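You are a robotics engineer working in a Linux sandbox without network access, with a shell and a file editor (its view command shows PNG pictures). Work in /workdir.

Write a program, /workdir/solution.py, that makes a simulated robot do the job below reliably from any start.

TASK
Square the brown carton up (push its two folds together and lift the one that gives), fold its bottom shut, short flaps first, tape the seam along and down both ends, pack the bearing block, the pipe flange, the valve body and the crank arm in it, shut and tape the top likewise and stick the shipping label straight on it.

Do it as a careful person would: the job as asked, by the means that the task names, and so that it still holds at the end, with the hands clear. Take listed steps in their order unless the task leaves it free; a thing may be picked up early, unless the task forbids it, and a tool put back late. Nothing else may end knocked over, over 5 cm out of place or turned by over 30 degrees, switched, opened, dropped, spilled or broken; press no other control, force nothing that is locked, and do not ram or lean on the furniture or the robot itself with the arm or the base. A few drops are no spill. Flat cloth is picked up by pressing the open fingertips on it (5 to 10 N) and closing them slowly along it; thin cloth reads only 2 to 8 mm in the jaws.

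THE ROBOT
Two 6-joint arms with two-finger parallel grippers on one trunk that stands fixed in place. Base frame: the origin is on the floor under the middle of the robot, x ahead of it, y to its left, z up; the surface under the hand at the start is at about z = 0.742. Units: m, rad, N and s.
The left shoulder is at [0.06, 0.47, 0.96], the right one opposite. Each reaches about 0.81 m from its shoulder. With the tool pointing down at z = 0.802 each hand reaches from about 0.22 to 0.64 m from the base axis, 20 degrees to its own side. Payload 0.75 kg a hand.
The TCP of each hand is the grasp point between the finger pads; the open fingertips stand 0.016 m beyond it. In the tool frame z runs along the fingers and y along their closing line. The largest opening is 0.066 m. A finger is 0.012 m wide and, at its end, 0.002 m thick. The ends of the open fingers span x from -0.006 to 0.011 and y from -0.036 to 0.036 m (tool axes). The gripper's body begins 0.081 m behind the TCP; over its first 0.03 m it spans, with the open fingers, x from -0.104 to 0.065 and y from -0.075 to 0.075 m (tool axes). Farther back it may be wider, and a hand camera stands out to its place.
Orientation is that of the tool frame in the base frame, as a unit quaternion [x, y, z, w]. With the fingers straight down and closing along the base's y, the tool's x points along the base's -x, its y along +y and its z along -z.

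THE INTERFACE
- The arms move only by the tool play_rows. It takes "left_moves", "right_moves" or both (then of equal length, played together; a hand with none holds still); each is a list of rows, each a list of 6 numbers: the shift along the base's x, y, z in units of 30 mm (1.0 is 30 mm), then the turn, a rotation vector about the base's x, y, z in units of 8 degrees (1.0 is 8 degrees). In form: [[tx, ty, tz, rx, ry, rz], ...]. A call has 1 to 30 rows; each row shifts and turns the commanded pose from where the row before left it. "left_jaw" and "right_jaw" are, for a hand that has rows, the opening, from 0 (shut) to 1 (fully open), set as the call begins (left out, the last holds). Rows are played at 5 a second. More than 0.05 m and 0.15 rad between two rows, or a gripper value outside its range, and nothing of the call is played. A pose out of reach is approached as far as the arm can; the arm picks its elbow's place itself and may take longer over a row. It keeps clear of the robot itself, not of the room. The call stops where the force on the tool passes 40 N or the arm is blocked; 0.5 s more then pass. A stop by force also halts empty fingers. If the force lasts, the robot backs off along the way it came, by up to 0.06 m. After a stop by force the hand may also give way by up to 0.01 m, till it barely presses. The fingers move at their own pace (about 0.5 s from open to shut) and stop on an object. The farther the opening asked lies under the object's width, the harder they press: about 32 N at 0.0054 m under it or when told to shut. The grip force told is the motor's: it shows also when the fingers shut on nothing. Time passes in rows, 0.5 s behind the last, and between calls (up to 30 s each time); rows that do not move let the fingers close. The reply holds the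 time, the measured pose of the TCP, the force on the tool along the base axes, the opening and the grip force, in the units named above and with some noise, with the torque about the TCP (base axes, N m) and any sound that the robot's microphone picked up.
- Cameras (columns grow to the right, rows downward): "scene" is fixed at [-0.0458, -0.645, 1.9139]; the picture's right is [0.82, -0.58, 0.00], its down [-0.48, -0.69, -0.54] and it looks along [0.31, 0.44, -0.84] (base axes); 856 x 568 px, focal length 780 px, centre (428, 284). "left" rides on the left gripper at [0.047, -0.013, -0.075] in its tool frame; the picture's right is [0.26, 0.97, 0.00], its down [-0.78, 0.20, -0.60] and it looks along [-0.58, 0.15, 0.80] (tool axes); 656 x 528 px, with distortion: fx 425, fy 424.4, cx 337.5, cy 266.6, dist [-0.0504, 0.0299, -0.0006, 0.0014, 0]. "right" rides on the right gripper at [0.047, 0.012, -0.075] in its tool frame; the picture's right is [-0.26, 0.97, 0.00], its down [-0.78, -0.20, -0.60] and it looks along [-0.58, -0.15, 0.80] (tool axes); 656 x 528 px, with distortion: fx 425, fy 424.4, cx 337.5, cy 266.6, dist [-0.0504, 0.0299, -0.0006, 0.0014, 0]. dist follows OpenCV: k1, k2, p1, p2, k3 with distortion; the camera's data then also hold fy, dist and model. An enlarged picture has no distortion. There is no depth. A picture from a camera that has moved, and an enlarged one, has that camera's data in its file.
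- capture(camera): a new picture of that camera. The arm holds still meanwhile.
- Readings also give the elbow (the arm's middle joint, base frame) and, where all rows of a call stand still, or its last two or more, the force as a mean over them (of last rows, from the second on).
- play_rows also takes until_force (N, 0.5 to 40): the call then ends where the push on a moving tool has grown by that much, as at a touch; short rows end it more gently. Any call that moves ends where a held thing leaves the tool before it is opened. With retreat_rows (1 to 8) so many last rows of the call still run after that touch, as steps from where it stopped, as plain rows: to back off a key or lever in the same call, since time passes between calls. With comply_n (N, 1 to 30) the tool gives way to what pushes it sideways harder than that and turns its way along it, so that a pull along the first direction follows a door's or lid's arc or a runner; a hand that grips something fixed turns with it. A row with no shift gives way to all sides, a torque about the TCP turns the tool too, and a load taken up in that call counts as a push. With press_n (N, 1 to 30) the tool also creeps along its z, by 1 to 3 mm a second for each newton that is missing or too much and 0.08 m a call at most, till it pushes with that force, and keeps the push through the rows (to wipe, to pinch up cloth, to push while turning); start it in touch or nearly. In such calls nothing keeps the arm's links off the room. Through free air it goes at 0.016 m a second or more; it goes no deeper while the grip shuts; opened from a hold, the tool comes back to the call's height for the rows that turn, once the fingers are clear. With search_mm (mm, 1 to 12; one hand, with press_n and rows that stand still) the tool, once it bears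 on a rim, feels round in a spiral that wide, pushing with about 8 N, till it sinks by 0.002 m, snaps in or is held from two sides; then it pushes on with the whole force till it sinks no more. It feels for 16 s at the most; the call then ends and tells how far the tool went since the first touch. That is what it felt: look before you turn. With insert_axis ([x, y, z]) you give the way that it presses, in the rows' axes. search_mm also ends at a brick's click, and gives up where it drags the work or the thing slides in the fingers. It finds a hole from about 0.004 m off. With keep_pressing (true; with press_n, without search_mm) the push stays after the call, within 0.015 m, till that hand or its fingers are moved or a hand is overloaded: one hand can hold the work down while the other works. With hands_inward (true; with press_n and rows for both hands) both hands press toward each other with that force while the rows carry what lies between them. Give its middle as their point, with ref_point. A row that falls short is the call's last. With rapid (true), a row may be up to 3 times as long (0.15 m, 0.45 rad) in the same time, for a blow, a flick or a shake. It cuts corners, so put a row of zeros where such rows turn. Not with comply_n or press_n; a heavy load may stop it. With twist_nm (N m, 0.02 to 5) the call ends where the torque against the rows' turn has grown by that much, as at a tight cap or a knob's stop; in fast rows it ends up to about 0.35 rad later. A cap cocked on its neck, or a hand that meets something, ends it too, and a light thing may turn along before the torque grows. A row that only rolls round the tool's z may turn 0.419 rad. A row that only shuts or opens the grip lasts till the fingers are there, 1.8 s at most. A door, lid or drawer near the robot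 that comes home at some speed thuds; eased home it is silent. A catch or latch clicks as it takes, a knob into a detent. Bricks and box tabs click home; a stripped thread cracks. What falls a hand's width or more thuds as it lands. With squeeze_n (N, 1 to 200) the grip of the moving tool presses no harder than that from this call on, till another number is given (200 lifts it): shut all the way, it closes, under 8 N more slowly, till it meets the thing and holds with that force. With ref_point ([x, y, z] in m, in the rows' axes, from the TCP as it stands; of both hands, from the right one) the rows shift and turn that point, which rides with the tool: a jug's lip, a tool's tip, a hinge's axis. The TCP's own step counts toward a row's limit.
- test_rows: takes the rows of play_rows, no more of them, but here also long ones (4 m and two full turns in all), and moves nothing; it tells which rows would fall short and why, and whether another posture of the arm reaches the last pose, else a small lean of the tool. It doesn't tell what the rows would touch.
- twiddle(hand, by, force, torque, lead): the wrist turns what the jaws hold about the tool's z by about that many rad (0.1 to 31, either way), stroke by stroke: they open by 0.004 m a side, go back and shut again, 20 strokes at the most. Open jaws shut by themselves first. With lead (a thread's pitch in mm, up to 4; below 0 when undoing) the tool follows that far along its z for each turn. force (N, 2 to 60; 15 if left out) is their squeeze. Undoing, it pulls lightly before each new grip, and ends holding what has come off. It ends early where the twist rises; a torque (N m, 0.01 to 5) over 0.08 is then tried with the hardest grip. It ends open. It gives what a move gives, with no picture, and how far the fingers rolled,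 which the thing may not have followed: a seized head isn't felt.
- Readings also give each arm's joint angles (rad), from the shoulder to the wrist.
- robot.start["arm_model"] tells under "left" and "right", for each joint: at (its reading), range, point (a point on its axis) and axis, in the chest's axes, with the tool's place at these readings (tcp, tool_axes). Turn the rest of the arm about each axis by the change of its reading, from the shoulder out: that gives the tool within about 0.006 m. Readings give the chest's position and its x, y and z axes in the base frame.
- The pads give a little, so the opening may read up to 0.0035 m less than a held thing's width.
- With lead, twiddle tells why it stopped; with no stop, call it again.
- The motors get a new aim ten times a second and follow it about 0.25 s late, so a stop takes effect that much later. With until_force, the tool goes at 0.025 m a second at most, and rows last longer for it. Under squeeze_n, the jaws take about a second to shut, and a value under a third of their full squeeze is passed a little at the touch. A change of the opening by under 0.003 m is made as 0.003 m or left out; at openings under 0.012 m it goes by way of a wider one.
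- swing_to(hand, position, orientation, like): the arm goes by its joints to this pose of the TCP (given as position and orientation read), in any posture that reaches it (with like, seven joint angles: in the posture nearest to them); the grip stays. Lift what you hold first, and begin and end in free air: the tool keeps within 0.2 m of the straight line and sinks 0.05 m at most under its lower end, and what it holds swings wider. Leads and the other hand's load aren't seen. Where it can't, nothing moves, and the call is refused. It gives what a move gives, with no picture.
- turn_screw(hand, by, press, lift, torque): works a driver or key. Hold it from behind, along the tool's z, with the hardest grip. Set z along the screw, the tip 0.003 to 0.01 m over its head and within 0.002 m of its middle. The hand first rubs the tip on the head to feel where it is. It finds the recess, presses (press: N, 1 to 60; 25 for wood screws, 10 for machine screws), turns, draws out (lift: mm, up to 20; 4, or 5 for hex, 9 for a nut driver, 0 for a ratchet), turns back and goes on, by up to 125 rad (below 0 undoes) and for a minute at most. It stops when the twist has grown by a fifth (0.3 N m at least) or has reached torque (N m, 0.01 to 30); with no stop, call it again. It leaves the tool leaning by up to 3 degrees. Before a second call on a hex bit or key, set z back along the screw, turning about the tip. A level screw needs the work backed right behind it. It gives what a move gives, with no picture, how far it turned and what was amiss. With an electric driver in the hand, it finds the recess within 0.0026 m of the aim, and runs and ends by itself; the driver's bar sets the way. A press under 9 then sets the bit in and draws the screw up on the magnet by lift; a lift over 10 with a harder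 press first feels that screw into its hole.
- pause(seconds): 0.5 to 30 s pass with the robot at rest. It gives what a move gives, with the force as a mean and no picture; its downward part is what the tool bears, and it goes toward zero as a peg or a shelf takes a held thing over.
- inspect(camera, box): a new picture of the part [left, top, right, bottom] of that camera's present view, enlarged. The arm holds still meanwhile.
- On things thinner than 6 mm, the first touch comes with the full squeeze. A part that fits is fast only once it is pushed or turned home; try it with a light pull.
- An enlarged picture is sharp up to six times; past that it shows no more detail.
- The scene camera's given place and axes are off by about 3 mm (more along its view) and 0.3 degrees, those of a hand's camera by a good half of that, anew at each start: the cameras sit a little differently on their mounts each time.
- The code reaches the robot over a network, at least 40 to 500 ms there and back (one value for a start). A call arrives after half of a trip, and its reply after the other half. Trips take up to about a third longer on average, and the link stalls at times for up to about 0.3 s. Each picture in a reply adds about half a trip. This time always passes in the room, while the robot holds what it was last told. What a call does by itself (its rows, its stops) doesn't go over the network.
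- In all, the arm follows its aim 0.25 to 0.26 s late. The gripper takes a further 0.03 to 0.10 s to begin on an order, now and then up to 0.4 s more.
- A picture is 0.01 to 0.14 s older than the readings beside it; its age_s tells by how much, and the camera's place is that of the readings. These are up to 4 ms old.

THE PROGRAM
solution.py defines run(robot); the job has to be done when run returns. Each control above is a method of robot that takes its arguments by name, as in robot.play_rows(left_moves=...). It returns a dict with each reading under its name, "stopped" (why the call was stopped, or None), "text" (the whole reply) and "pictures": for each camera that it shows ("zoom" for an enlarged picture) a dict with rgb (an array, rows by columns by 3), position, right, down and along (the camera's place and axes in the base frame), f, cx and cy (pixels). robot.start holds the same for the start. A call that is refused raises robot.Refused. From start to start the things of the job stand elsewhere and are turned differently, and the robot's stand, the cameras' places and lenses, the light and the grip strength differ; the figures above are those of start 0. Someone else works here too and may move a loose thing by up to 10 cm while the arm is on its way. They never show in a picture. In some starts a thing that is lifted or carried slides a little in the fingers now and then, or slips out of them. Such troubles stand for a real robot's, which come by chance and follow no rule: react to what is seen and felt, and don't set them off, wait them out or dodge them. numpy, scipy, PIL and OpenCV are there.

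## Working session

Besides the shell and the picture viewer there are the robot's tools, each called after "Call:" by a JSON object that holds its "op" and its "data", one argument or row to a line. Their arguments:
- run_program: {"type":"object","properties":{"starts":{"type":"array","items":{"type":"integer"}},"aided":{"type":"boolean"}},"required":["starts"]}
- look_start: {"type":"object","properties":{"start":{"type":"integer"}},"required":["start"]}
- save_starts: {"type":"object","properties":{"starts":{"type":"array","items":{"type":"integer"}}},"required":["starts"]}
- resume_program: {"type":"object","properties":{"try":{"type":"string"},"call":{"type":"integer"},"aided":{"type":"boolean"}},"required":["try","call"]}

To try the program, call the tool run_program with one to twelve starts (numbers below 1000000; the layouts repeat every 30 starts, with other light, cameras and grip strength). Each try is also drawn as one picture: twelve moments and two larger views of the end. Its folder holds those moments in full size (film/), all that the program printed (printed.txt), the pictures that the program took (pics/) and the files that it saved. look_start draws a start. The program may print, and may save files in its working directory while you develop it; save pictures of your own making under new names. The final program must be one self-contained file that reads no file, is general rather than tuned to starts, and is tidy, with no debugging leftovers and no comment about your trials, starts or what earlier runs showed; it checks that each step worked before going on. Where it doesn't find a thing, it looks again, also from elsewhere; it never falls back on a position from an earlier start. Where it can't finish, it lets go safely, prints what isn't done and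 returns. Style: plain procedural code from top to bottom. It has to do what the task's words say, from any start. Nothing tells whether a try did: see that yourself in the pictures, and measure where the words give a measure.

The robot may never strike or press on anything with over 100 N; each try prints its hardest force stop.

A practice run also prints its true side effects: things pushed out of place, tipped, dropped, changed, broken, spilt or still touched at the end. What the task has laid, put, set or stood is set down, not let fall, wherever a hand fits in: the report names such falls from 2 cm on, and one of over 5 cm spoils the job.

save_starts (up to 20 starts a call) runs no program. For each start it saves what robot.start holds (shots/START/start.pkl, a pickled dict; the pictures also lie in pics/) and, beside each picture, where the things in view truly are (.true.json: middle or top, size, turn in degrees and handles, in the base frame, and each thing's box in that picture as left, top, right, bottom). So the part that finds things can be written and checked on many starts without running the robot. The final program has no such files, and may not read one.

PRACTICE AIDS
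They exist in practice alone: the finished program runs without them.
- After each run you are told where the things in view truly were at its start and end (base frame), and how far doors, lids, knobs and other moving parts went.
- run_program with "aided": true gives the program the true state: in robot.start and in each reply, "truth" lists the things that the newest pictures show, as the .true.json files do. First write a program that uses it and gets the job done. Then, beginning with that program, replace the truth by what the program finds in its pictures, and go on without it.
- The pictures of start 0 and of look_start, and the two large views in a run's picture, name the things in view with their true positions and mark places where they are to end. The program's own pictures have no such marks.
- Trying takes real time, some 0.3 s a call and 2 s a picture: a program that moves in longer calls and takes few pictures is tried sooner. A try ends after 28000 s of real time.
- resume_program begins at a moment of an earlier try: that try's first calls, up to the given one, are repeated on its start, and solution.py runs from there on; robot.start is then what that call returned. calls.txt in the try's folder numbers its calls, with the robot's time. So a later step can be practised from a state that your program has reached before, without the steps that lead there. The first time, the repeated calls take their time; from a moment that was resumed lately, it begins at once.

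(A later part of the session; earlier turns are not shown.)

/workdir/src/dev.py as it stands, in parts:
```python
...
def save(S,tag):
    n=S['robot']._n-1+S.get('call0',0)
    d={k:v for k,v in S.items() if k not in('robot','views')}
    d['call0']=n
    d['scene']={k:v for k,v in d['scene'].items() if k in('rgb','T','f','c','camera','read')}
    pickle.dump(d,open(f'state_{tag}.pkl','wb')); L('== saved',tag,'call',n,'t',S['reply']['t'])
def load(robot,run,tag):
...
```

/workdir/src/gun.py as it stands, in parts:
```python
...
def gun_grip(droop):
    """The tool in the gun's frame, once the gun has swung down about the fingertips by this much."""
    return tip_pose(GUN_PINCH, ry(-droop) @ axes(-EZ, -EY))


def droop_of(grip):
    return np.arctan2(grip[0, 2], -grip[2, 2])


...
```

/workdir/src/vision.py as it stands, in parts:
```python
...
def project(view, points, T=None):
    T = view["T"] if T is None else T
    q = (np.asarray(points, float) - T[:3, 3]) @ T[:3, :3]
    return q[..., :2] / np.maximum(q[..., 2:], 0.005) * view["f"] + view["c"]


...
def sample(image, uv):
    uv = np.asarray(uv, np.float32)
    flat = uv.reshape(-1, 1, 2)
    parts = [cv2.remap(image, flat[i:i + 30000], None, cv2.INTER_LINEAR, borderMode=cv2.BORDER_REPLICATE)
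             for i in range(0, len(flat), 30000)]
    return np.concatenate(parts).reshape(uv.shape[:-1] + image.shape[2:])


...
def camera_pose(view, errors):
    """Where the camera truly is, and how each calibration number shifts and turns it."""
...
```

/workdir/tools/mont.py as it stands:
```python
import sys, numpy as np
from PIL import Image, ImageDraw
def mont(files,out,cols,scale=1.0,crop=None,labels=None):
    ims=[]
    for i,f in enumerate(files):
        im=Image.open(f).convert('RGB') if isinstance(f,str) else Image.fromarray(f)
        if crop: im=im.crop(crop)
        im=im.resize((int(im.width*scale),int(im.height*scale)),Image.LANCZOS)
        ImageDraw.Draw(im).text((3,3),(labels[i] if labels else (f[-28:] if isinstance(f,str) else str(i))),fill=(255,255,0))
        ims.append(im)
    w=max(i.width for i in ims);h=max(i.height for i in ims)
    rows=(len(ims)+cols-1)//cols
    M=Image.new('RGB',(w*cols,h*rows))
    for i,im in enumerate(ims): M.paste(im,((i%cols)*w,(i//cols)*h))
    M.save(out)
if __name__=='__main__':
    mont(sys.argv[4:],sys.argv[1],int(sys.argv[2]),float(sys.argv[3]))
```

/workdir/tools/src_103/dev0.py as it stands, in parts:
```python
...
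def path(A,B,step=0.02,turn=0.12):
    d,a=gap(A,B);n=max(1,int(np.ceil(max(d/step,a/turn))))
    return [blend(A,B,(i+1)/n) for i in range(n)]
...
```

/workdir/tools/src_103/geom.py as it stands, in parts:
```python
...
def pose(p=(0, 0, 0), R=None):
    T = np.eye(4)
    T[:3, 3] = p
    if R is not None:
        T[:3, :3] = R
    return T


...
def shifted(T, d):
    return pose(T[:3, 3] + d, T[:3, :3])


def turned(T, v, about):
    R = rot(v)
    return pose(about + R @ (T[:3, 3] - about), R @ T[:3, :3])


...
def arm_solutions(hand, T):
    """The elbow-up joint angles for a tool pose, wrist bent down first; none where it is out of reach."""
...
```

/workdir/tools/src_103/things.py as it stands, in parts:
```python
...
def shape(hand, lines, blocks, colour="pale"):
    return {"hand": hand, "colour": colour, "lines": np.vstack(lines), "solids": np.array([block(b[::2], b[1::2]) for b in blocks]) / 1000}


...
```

```bash
cd /workdir; grep -n "^grip\|^edge\|^far\|^near\|^carton is\|^still\|^spot\|^label fit\|^off" runs/105_start63/log.txt | sed -n '1,200p' | awk '{n++; if ($0~/:(grip|carton is|still|label fit)/ || ($0~/:spot/ && $NF>0)) f++; print f, $0}' | grep "grip\|edge\|far\|near\|off" | head -16 | cut -c1-210
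```

```text
8 47:off [0.442, -0.062, 0.744] -97.0 0 lw=90
15 134:grip [-0.334, -0.1413, -4.0802] [0.2491, 0.0204, 2.6273] 38.9492 [[-8.1, 422, 103], [-8.5, 423, 97], [0.0, 369, 94]]
16 136:grip [0.0494, 0.0171, -0.1787] [0.0466, -1.2467, -0.1919] 40.2014 [[-1.2, 375, 79], [-2.8, 380, 78], [-0.2, 368, 71]]
17 143:grip [-2.0928, -0.5207, 3.5216] [-0.2614, -5.9768, -3.1016] 46.2016 [[-2.5, 388, 80], [-6.0, 408, 107], [-2.2, 377, 77]]
17 150:far [0.402, 0.002, 0.869] 151.0 90 fbf=90 kbf=90 ktf=3 lbf=91 rbf=90
18 153:grip [-1.7118, -0.483, 1.2054] [-0.3213, -1.2781, -0.2333] 47.4807 [[-1.3, 397, 135], [-1.7, 398, 131], [-0.8, 400, 126]]
18 184:edge [0.402, 0.001, 0.868] 151.0 90 fbf=90 kbf=90 lbf=91 lw=88 rbf=90
19 185:grip [-3.6316, -0.3731, 0.466] [-0.6014, -5.2347, 0.8292] 52.7297 [[-5.2, 406, 116], [-7.4, 410, 117], [0.3, 393, 110]]
20 192:grip [-2.3528, -0.1309, 0.677] [-0.5604, -1.0604, 1.705] 53.7947 [[0.4, 399, 117], [-1.1, 403, 120], [2.1, 394, 117]]
21 202:grip [1.1641, 1.1874, -1.8201] [-0.334, 6.1451, 3.5593] 47.577 [[3.3, 392, 123], [1.4, 396, 111], [6.1, 374, 119]]
22 212:grip [0.363, 1.3112, -1.5746] [-0.2451, -0.1398, 1.4188] 47.6508 [[-0.1, 368, 122], [-2.4, 372, 116], [2.6, 362, 119]]
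23 222:grip [3.8482, 1.758, -3.6383] [-0.3962, 3.7497, 1.7107] 43.7913 [[0.4, 358, 97], [-2.9, 369, 105], [3.7, 355, 102]]
23 230:near [0.402, 0.001, 0.868] 152.0 90 fbf=90 kbf=90 lbf=91 lw=88 rbf=90
24 231:grip [6.3142, 0.954, -1.4316] [-0.7789, 2.1223, 0.509] 41.5964 [[2.1, 332, 107], [-2.4, 375, 115], [4.6, 326, 104]]
24 237:off [0.404, 0.003, 0.868] 152.0 90 fbf=90 kbf=90 lbf=91 lw=88 rbf=90
25 238:grip [1.8977, -0.7618, -4.3525] [0.8056, 6.4079, -3.8035] 35.4057 [[6.8, 359, 137], [6.4, 357, 148], [8.1, 358, 133]]
```

```bash
cd /workdir; python3 tools/mont.py /tmp/o.png 3 1.0 runs/105_start63/f_0{15,16,17,19,21,25}.png
```

```text
(no output)
```

View /tmp/o.png

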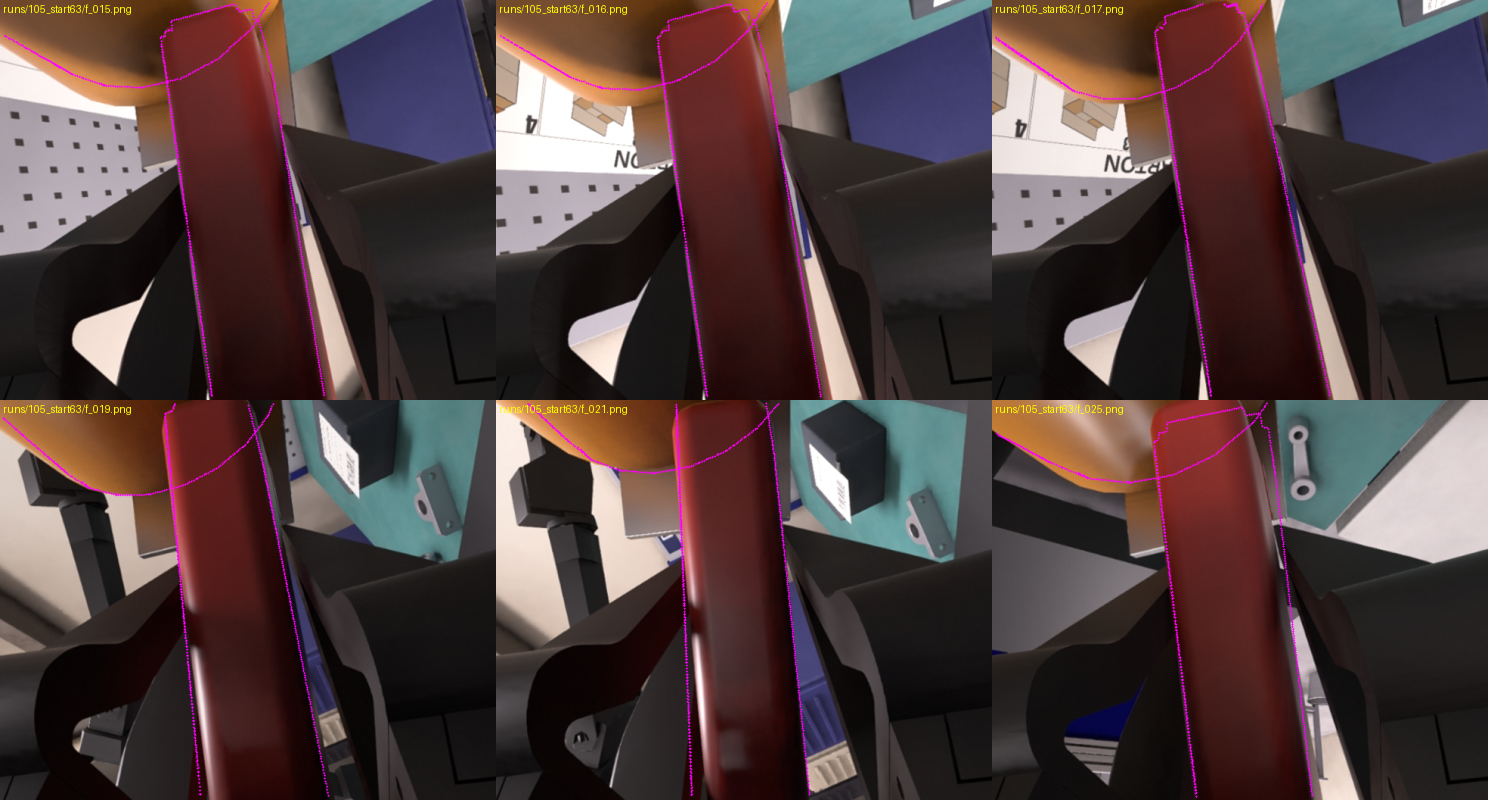

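```bash
cd /workdir; ls runs/105_start63/pics | sed -n '100,112p'; ls runs/105_start63 | grep -v "^f_"; f=$(ls runs/105_start63/pics/*right.json | sed -n 22p); echo $f; cat $f | tr -d ' \n' | cut -c1-900; echo; sed -n '200,203p' runs/105_start63/calls.txt | cut -c1-300; ls start0/pics; python3 - <<'E'
import json,glob
f=glob.glob('/workdir/shots/*/pics/*right*.true.json')[:40]
for x in f:
    d=json.load(open(x))
    for t in (d if isinstance(d,list) else d.get('things',[])):
        if 'gun' in t['name']: print(t); raise SystemExit
E
```

```text
365_right.png
376_right.json
376_right.png
388_left.json
388_left.png
389_right.json
389_right.png
390_zoom.json
390_zoom.png
393_right.json
393_right.png
397_left.json
397_left.png
calls.txt
film
film.png
log.txt
pics
printed.txt
s_001_end.png
solution.py
state_label.pkl
state_open.pkl
state_over.pkl
state_packed.pkl
state_seen.pkl
state_short1.pkl
state_short2.pkl
state_square.pkl
state_tape1.pkl
state_tape2.pkl
state_up.pkl
runs/105_start63/pics/310_right.json
{"position":[0.0128,0.0582,0.9818],"right":[-0.2206,0.3568,-0.9077],"down":[-0.742,0.5426,0.3936],"along":[0.633,0.7605,0.1451],"f":425.0,"cx":337.5,"cy":266.6,"fy":424.4,"dist":[-0.0504,0.0299,-0.0006,0.0014,0],"model":"radial","age_s":0.037}

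200 371.3 s play_rows
201 372.6 s play_rows
202 373.4 s play_rows
203 374.6 s pause
000_left.json
000_left.png
000_right.json
000_right.png
000_scene.json
000_scene.png
{'name': 'red tape gun', 'centre': [0.552, -0.399, 0.769], 'size': [0.307, 0.125, 0.058], 'yaw': 2.0, 'tilt': 0, 'foot_top_z': [0.74, 0.798], 'handles': [[0.459, -0.42, 0.769]], 'box': [46, 60, 303, 401]}
```

```bash
cd /workdir; cat > /tmp/gd.py <<'E'
import sys,glob,json,re,pickle; sys.path[:0]=['/workdir/src','/workdir/tools']
from main import *
out=[]
for r in sorted(glob.glob('runs/10[0235]_start*')):
    lines=open(r+'/log.txt').read().split('\n')
    pics=[]
    for p in sorted(glob.glob(r+'/pics/*_right.png'),key=lambda p:int(p.split('/')[-1].split('_')[0])):
        im=cv2.imread(p).astype(float)[60:460:4,300:330:4]
        if np.mean((im[...,2]>1.35*im[...,1])&(im[...,2]>1.3*im[...,0])&(im[...,1]<1.35*im[...,0]+6))>.45: pics.append(p)
    recs=[];g=None
    for i,l in enumerate(lines):
        if l.startswith('stood'): g=gun_grip(DROOP);n=0
        if l.startswith('grip'):
            a,b=[np.array(json.loads(x)) for x in re.findall(r'\[[^\[\]]*\]',l)[:2]]
            g=turned(shifted(g,a/1000),b*DEG,at(g,TIP)+a/1000)
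            nx=lines[i+1].split();e=None;lean=None
            if nx[0]=='r' and nx[6]=='0.0' and nx[12]=='[y':
                y=float(nx[13]); y-=153.6*(y>80); e=y-(float(nx[2])-float(nx[10])); lean=nx[4]
            recs.append(dict(run=r,grip=g,err=e,lean=lean,n=n));n+=1
    print(r,len(pics),len(recs))
    if len(pics)==len(recs):
        for p,x in zip(pics,recs): x['pic']=p; x['errors']=pickle.load(open(r+'/state_seen.pkl','rb'))['errors']; out.append(x)
pickle.dump(out,open('/workdir/tools/grips.pkl','wb'));print(len(out),sum(x['err'] is not None for x in out))
E
python3 /tmp/gd.py; python3 - <<'E'
import pickle,cv2,numpy as np
d=pickle.load(open('/workdir/tools/grips.pkl','rb'))
ims=[cv2.imread(d[k]['pic']) for k in (1,3,40,80)]
cv2.imwrite('/tmp/o.png',np.vstack([np.hstack(ims[:2]),np.hstack(ims[2:])]))
E
```

```text
runs/100_start30 13 12
runs/100_start32 8 7
runs/100_start33 12 0
runs/100_start34 0 0
runs/102_start45 14 12
runs/102_start51 0 0
runs/102_start52 0 0
runs/102_start54 17 16
runs/103_start62 17 15
runs/103_start64 10 9
runs/103_start81 18 15
runs/103_start82 15 13
runs/105_start63 20 18
runs/105_start64 13 12
runs/105_start65 12 12
runs/105_start87 17 16
runs/105_start89 9 8
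12 8Traceback (most recent call last):
  File "<stdin>", line 3, in <module>
IndexError: list index out of range
```

View /tmp/o.png

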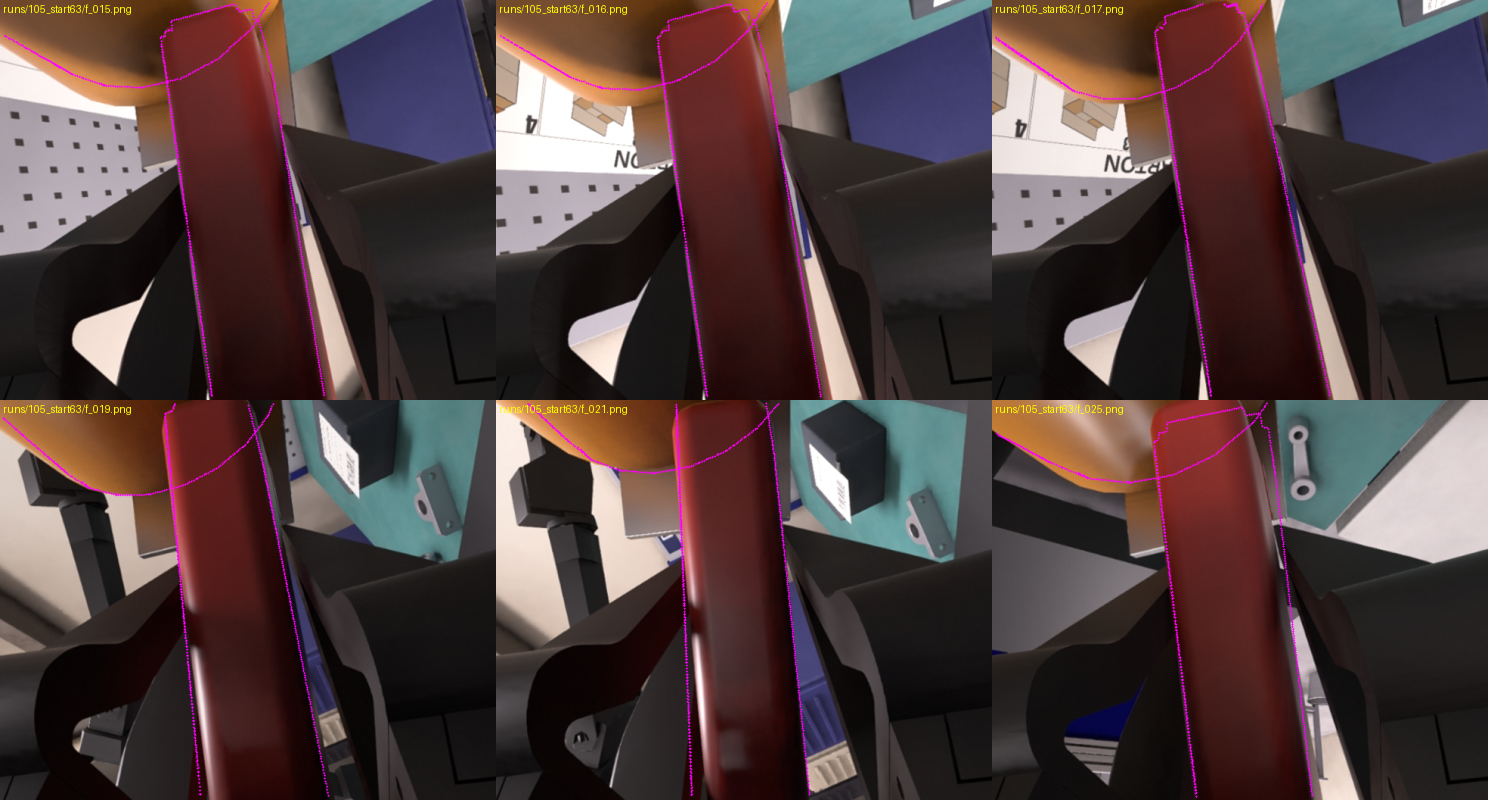

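```bash
cd /workdir; python3 - <<'E'
s=open('/tmp/gd.py').read()
s=s.replace(">.45: pics.append(p)",">.3 and not (json.load(open(p[:-3]+'json'))['position'][2]<.90 and json.load(open(p[:-3]+'json'))['along'][2]<-.6): pics.append(p)")
open('/tmp/gd.py','w').write(s)
E
python3 /tmp/gd.py; python3 - <<'E'
import pickle,cv2,numpy as np
d=pickle.load(open('/workdir/tools/grips.pkl','rb'))
ims=[cv2.imread(d[k]['pic']) for k in (1,3,40,70)]
cv2.imwrite('/tmp/o.png',np.vstack([np.hstack(ims[:2]),np.hstack(ims[2:])]))
E
```

```text
runs/100_start30 13 12
runs/100_start32 7 7
runs/100_start33 0 0
runs/100_start34 0 0
runs/102_start45 12 12
runs/102_start51 0 0
runs/102_start52 0 0
runs/102_start54 18 16
runs/103_start62 15 15
runs/103_start64 9 9
runs/103_start81 17 15
runs/103_start82 15 13
runs/105_start63 18 18
runs/105_start64 12 12
runs/105_start65 12 12
runs/105_start87 18 16
runs/105_start89 8 8
93 62
```

View /tmp/o.png

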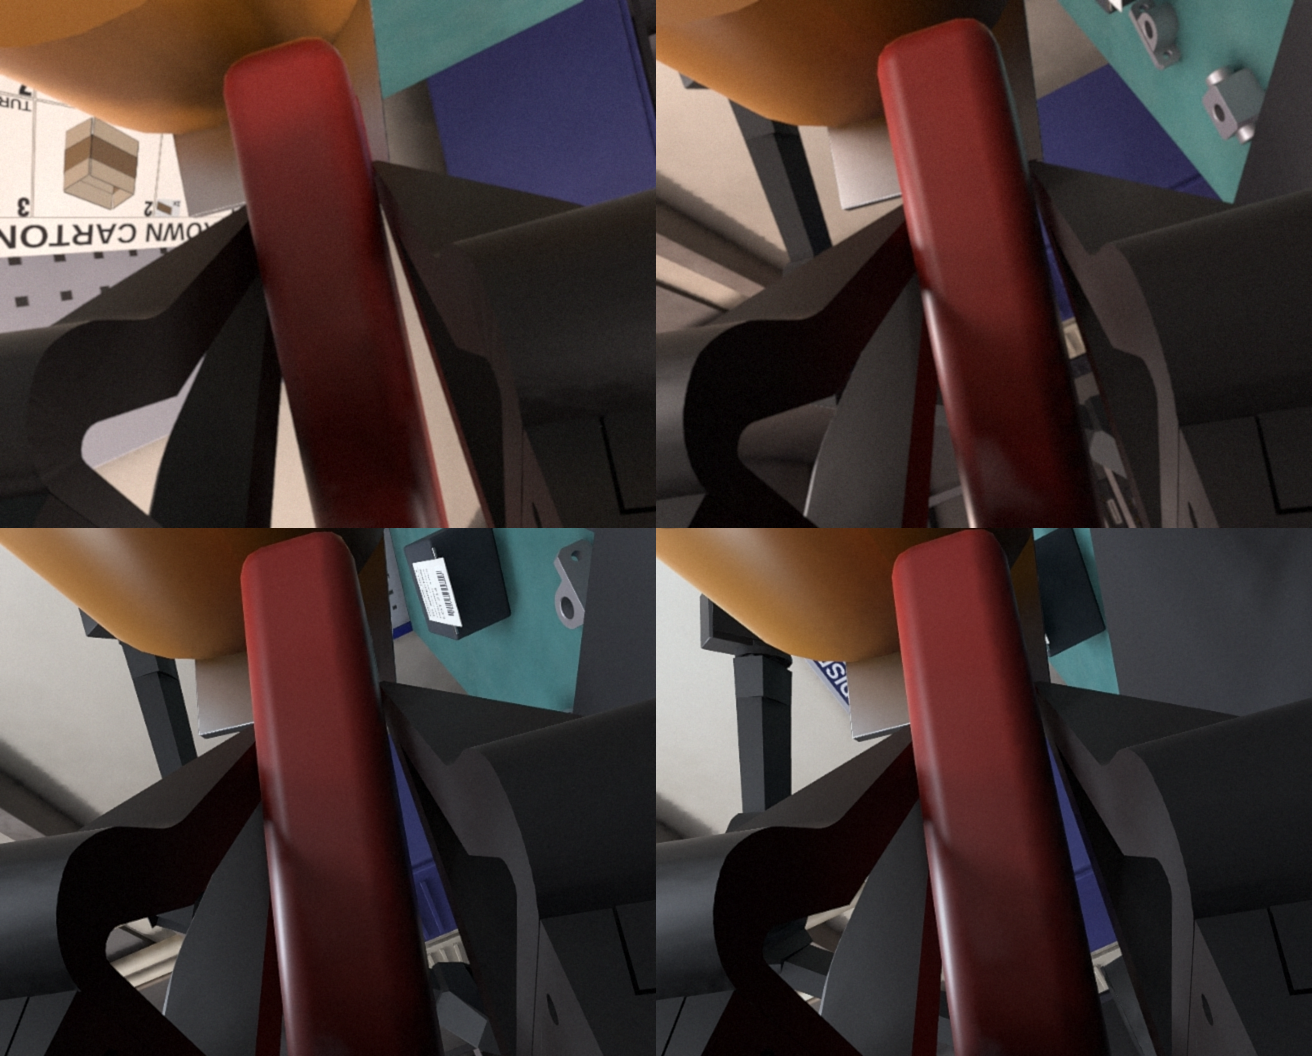

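```bash
cd /workdir; cat > /tmp/gv.py <<'E'
import sys,glob,json,re,pickle; sys.path[:0]=['/workdir/src','/workdir/tools']
from main import *
r='runs/105_start65'
d=[x for x in pickle.load(open('tools/grips.pkl','rb')) if x['run']==r]
n0=int(d[0]['pic'].split('/')[-1].split('_')[0])
ps=[p for p in sorted(glob.glob(r+'/pics/*_right.png')) if int(p.split('/')[-1].split('_')[0])<n0][-2]
j=json.load(open(ps[:-3]+'json'));S=pickle.load(open(r+'/state_tape1.pkl','rb'))
rgb=cv2.imread(ps);K=np.array([[j['f'],0,j['cx']],[0,j['fy'],j['cy']],[0,0,1]]);rgb=cv2.undistort(rgb,K,np.array(j['dist']))
T=pose(j['position'],np.column_stack([j['right'],j['down'],j['along']]))
q=arm_solutions('right',T@inv(pose((.047,.012,-.075),np.column_stack([(-.26,.97,0),(-.78,-.2,-.6),(-.58,-.15,.8)]))))[0]
v={'camera':'right','read':T,'joints':q,'f':j['f'],'c':vec(j['cx'],j['cy'])};v['T']=camera_pose(v,S['errors'])[0]
G=S['things']['tape gun'];print(G[:3,3],(inv(G)@v['T'])[:3,3])
X,Y=np.meshgrid(np.arange(-.17,.17,.00025),np.arange(.09,-.09,-.00025))
im=sample(rgb,project(v,at(G,np.stack([X,Y,0*X+.003],-1))))
for x in range(-160,170,20): cv2.line(im,((x+170)*4,0),((x+170)*4,12),(0,255,255),1); cv2.putText(im,str(x),((x+170)*4,24),0,.4,(0,255,255))
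for y in range(-80,90,20): cv2.line(im,(0,(90-y)*4),(12,(90-y)*4),(0,255,255),1); cv2.putText(im,str(y),(14,(90-y)*4),0,.4,(0,255,255))
cv2.imwrite('/tmp/o.png',im)
E
python3 /tmp/gv.py
```

```text
[ 0.5604262  -0.35094875  0.74      ] [-0.07390366  0.01264683  0.34982433]
```

View /tmp/o.png

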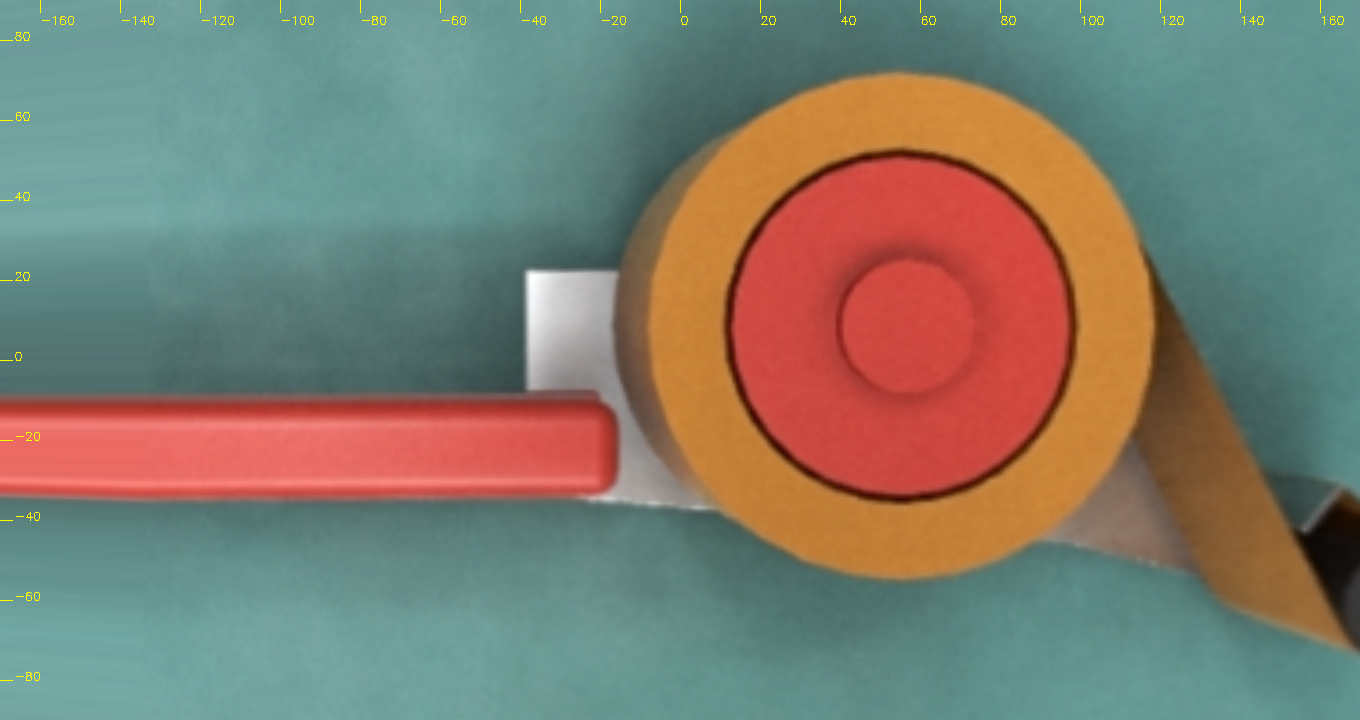

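```bash
cd /workdir; python3 - <<'E'
s=open('/tmp/gd.py').read()
s=s.replace("if np.mean((im[...,2]>1.35*im[...,1])&(im[...,2]>1.3*im[...,0])&(im[...,1]<1.35*im[...,0]+6))>.3 and","if np.mean(((im[...,2]>1.25*im[...,1])&(im[...,2]>1.2*im[...,0])&(im[...,1]<1.35*im[...,0]+6)))>.4 and")
s=s.replace("    print(r,len(pics),len(recs))","    if len(pics)>len(recs): pics=[p for p in pics if json.load(open(p[:-3]+'json'))['along'][2]>-.985 and cv2.imread(p)[5:40,150:260,2].mean()>1.3*cv2.imread(p)[5:40,150:260,0].mean()]\n    if len(pics)!=len(recs): print(r,len(pics),len(recs))")
open('/tmp/gd.py','w').write(s)
E
python3 /tmp/gd.py; cat > /tmp/gl.py <<'E'
import sys,glob,json,re,pickle; sys.path[:0]=['/workdir/src','/workdir/tools']
from main import *
D=pickle.load(open('/workdir/tools/grips.pkl','rb'))
MOUNT={}
def mount(r):
    if r not in MOUNT:
        j=json.load(open(r+'/pics/000_right.json'));S=pickle.load(open(r+'/state_seen.pkl','rb'))
        # camera in the tool's frame from a stored view
        MOUNT[r]=pose((.047,.012,-.075),np.column_stack([(-.26,.97,0),(-.78,-.2,-.6),(-.58,-.15,.8)]))
        u,_,vt=np.linalg.svd(MOUNT[r][:3,:3]);e=S['errors'][24:30]
        MOUNT[r]=pose(MOUNT[r][:3,3]+e[:3],rot(e[3:])@u@vt)
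    return MOUNT[r]
def view(x):
    j=json.load(open(x['pic'][:-3]+'json'));rgb=cv2.imread(x['pic'])[...,::-1]
    K=np.array([[j['f'],0,j['cx']],[0,j['fy'],j['cy']],[0,0,1]]);K2=K.copy();K2[1,1]=j['f']
    rgb=cv2.undistort(rgb,K,np.array(j['dist']),None,K2)
    soft=cv2.GaussianBlur(rgb.astype(np.float32),(0,0),0.7);log=np.log(soft+6)
    return dict(rgb=rgb,soft=soft,red=log[...,0]-log[...,1],blue=log[...,2]-log[...,1],light=log[...,1],f=j['f'],c=vec(j['cx'],j['cy']),T=mount(x['run']),hidden=np.zeros(rgb.shape[:2],'u1'))
if __name__=='__main__':
    e=np.array([x['err'] for x in D if x['err'] is not None]);print(len(e),e.mean(),e.std())
    ims=[]
    for k in (1,40,75,100):
        v=view(D[k]);ims.append(np.vstack([v['rgb'][:300,:450,::-1]]+[cv2.cvtColor(np.clip(c[:300,:450]*170+60,0,255).astype('u1'),cv2.COLOR_GRAY2BGR) for c in(v['red']+v['blue'],-v['blue'])]))
    cv2.imwrite('/tmp/o.png',cv2.resize(np.hstack(ims),None,fx=.8,fy=.8))
    for r in ('runs/105_start63','runs/105_start64','runs/105_start65'):
        j=json.load(open(r+'/pics/000_right.json'));print(j['f'],j['cx'],j['cy'])
E
python3 /tmp/gl.py
```

```text
runs/100_start32 8 7
runs/102_start45 13 12
runs/102_start54 17 16
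runs/103_start82 14 13
runs/105_start63 27 18
runs/105_start87 21 16
runs/105_start89 9 8
75 45
45 0.32444444444444687 7.00936375478642Traceback (most recent call last):
  File "/tmp/gl.py", line 23, in <module>
    v=view(D[k]);ims.append(np.vstack([v['rgb'][:300,:450,::-1]]+[cv2.cvtColor(np.clip(c[:300,:450]*170+60,0,255).astype('u1'),cv2.COLOR_GRAY2BGR) for c in(v['red']+v['blue'],-v['blue'])]))
           ~^^^
IndexError: list index out of range
```

View /tmp/o.png

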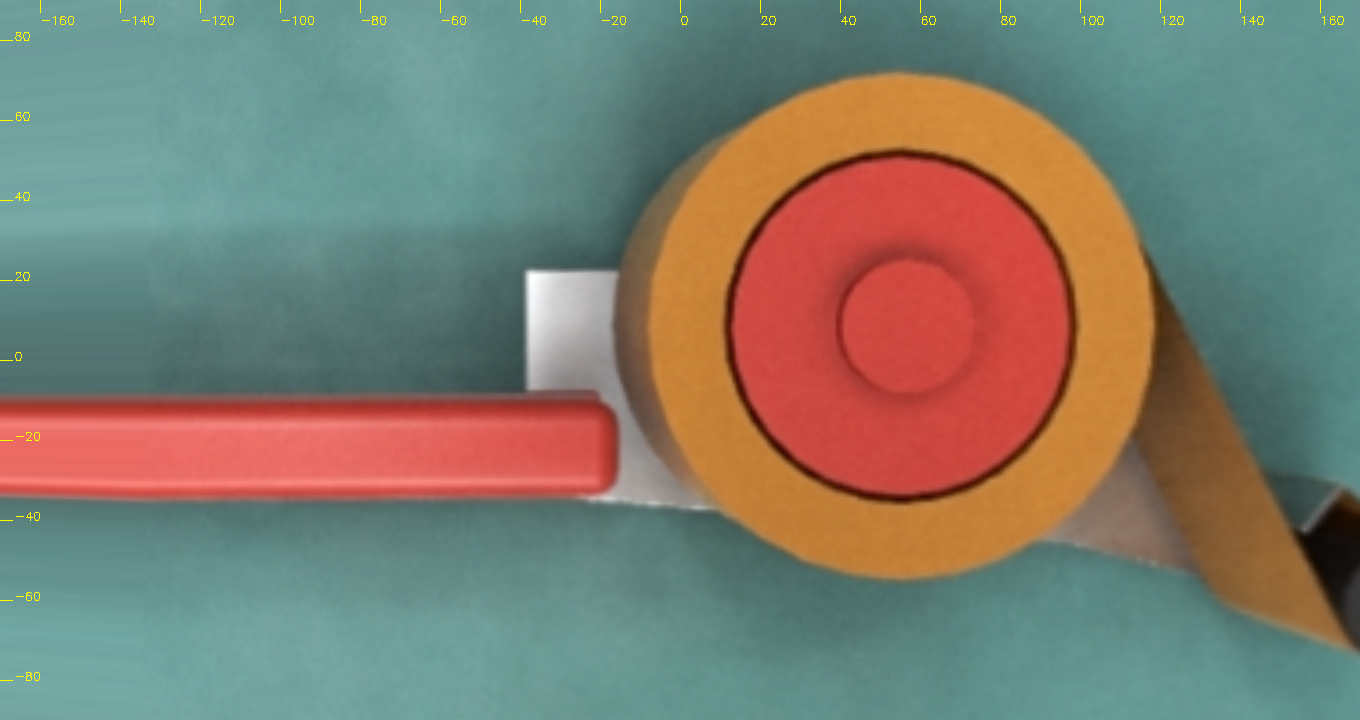

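```bash
cd /workdir; python3 - <<'E'
s=open('/tmp/gd.py').read()
a=s.index("    pics=[]");b=s.index("    recs=[]")
s=s[:a]+'''    allp=sorted(glob.glob(r+'/pics/*_right.png'));small=[cv2.resize(cv2.imread(p),(40,32),interpolation=cv2.INTER_AREA).astype(float) for p in allp]
    pics=[];f=0
    for l in lines:
        if l.startswith(('grip','carton is','still','label fit')) or (l.startswith('spot') and float(l.split()[-2])>.5):
            f+=1
            if l.startswith('grip'):
                im=cv2.resize(cv2.imread(r+'/f_%03d.png'%f),(40,32),interpolation=cv2.INTER_AREA).astype(float)
                d=[np.abs(im-x).mean() for x in small];pics.append(allp[np.argmin(d)])
                if min(d)>9: print('bad',r,f,min(d))
'''+s[b:]
open('/tmp/gd.py','w').write(s)
E
python3 /tmp/gd.py && python3 /tmp/gl.py
```

```text
165 106
106 3.0396226415094367 12.446304894143397
425.0 337.5 266.6
425.0 337.5 266.6
425.0 337.5 266.6
```

View /tmp/o.png

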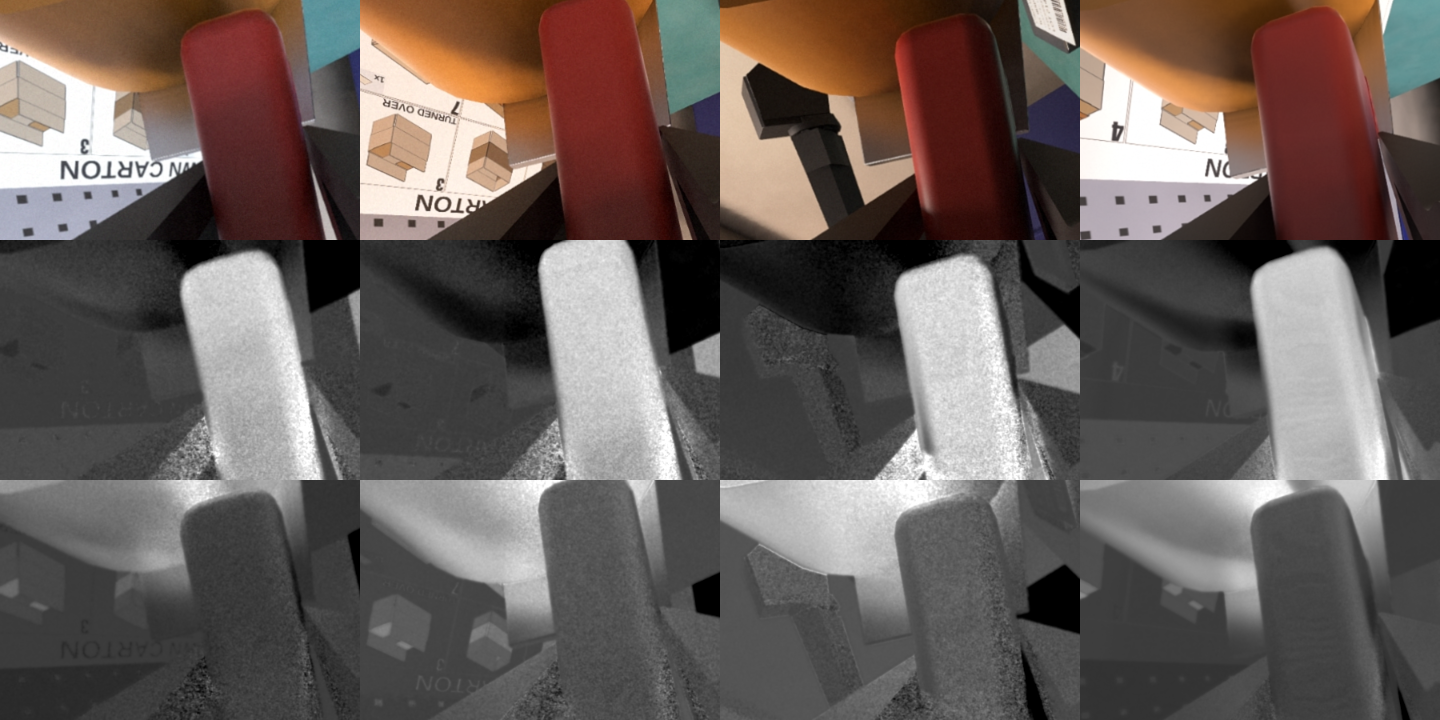

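```bash
cd /workdir; cat > /tmp/gf.py <<'E'
import sys; sys.path[:0]=['/tmp']
from gl import *
import os
def mk(x):
    v=view(x);v['handle']=v['red']+v['blue'];v['roll']=-v['blue'];return v
def slopes(v,s):
    out=[]
    for im in (v['handle'],v['roll']):
        b=cv2.GaussianBlur(im,(0,0),s);g=np.dstack(np.gradient(b)[::-1])*s*2.5
        out.append((g/np.hypot(np.hypot(g[...,0],g[...,1]),.25)[...,None]).astype('f4'))
    return out
def outline(p):
    xe,ze,zs,zr,R,xp,zq=p
    L=[(0,[(-.034-.006*k,-.007,zs),(-.028-.006*k,-.007,zs)]) for k in range(7)]
    L+=[(0,[(xe,-.011-.002*k,ze),(xe,-.013-.002*k,ze)]) for k in range(7)]*2
    L+=[(0,[(-.028-.006*k,-.029,zq),(-.034-.006*k,-.029,zq)]) for k in range(7)]
    a=np.linspace(184,120,21)*DEG;P=np.column_stack([.0355+R*np.cos(a),.0092+R*np.sin(a),0*a+zr])
    L+=[(1,[P[k],P[k+1]]) for k in range(20)]
    return np.array([l[0] for l in L]),np.array([l[1] for l in L])
P0=[-.0250,.0148,.0135,-.024,.054,0,.0135]
G0=gun_grip(DROOP);SIG=vec(.008,.0012,.003,.025,.17,.07)
def grips(X):
    R=Rotation.from_rotvec(X[:,3:]).as_matrix()@G0[:3,:3]
    return R,GUN_PINCH+X[:,:3]-R@TIP
def score(v,sl,X,kind,lines,each=False):
    R,t=grips(X)
    q=(lines.reshape(-1,3)[None]-t[:,None])@R
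    uv=project(v,q).reshape(len(X),-1,2,2);m=uv.mean(2);d=uv[:,:,1]-uv[:,:,0];d/=np.linalg.norm(d,axis=2,keepdims=True)
    n=np.stack([d[...,1],-d[...,0]],-1)
    g=np.where(kind[None,:,None]==0,sample(sl[0],m),sample(sl[1],m))
    s=np.sum(g*n,2);inside=(m[...,0]>6)&(m[...,1]>6)&(m[...,1]<520)
    s=np.where(inside,s,.45)
    if each: return s,m
    return s.sum(1)-.35*((X/SIG)**2).sum(1)
def fit(v,p=P0):
    kind,lines=outline(p);rnd=np.random.default_rng(0);X=rnd.normal(size=(3000,6))*SIG
    if 'sl' not in v: v['sl']={s:slopes(v,s) for s in(10,5,2.5)}
    for s in(10,10,10,5,5,5,2.5,2.5,2.5,2.5):
        sc=score(v,v['sl'][s],X,kind,lines);el=X[np.argsort(-sc)[:60]]
        X=np.vstack([el,el[rnd.integers(60,size=900)]+.6*(el[rnd.integers(60,size=900)]-el[rnd.integers(60,size=900)])])
    R,t=grips(el[:1]);return pose(t[0],R[0]),el[0],sc.max()/len(kind)
def resid(x,g): return x['err']-1000*(at(x['grip']@inv(g),ROLLER)-ROLLER)[2]
if __name__=='__main__':
    ims=[];res=[]
    for k,x in enumerate(D):
        if x['err'] is None: continue
        v=mk(x);g,z,sc=fit(v);res.append((x['err'],resid(x,g),droop_of(g)/DEG,sc,*z[:3]*1000,z[3]/DEG,z[5]/DEG,x['lean']=='L0',x['lean'] in('L-3','L-8','L-7'),k))
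        if len(res)%9==0:
            s,m=score(v,v['sl'][2.5],z[None],*outline(P0),True);im=v['rgb'][...,::-1].copy()
            for a,b in zip(s[0],m[0]): cv2.circle(im,tuple(b.astype(int).tolist()),2,(0,255,0) if a>.4 else (255,0,255),-1)
            ims.append(im[:330,:450])
    r=np.array(res);np.set_printoptions(precision=1,suppress=True,linewidth=150)
    print(r.mean(0),r.std(0));np.save('/tmp/r.npy',r)
    for m in(r[:,9]>0,r[:,10]>0,r[:,9]+r[:,10]==0): print(m.sum(),r[m,:2].mean(0),r[m,:2].std(0))
    cv2.imwrite('/tmp/o.png',cv2.resize(np.vstack([np.hstack(ims[i:i+4]) for i in(0,4)]),None,fx=.8,fy=.8))
E
time python3 /tmp/gf.py
```

```text
[  3.  -17.   37.1   0.3 -24.3   0.2  -2.4  -0.3   2.3   0.4   0.2  91.5] [12.4 29.5  6.   0.   5.7  1.2  1.7  1.1  1.8  0.5  0.4 42. ]
45 [ 1.  -1.8] [ 9.2 25. ]
22 [  3.  -18.4] [ 4.1 28.3]
39 [  5.5 -33.6] [17.4 25.3]
real	0m18.089s
user	0m17.968s
sys	0m0.524s
```

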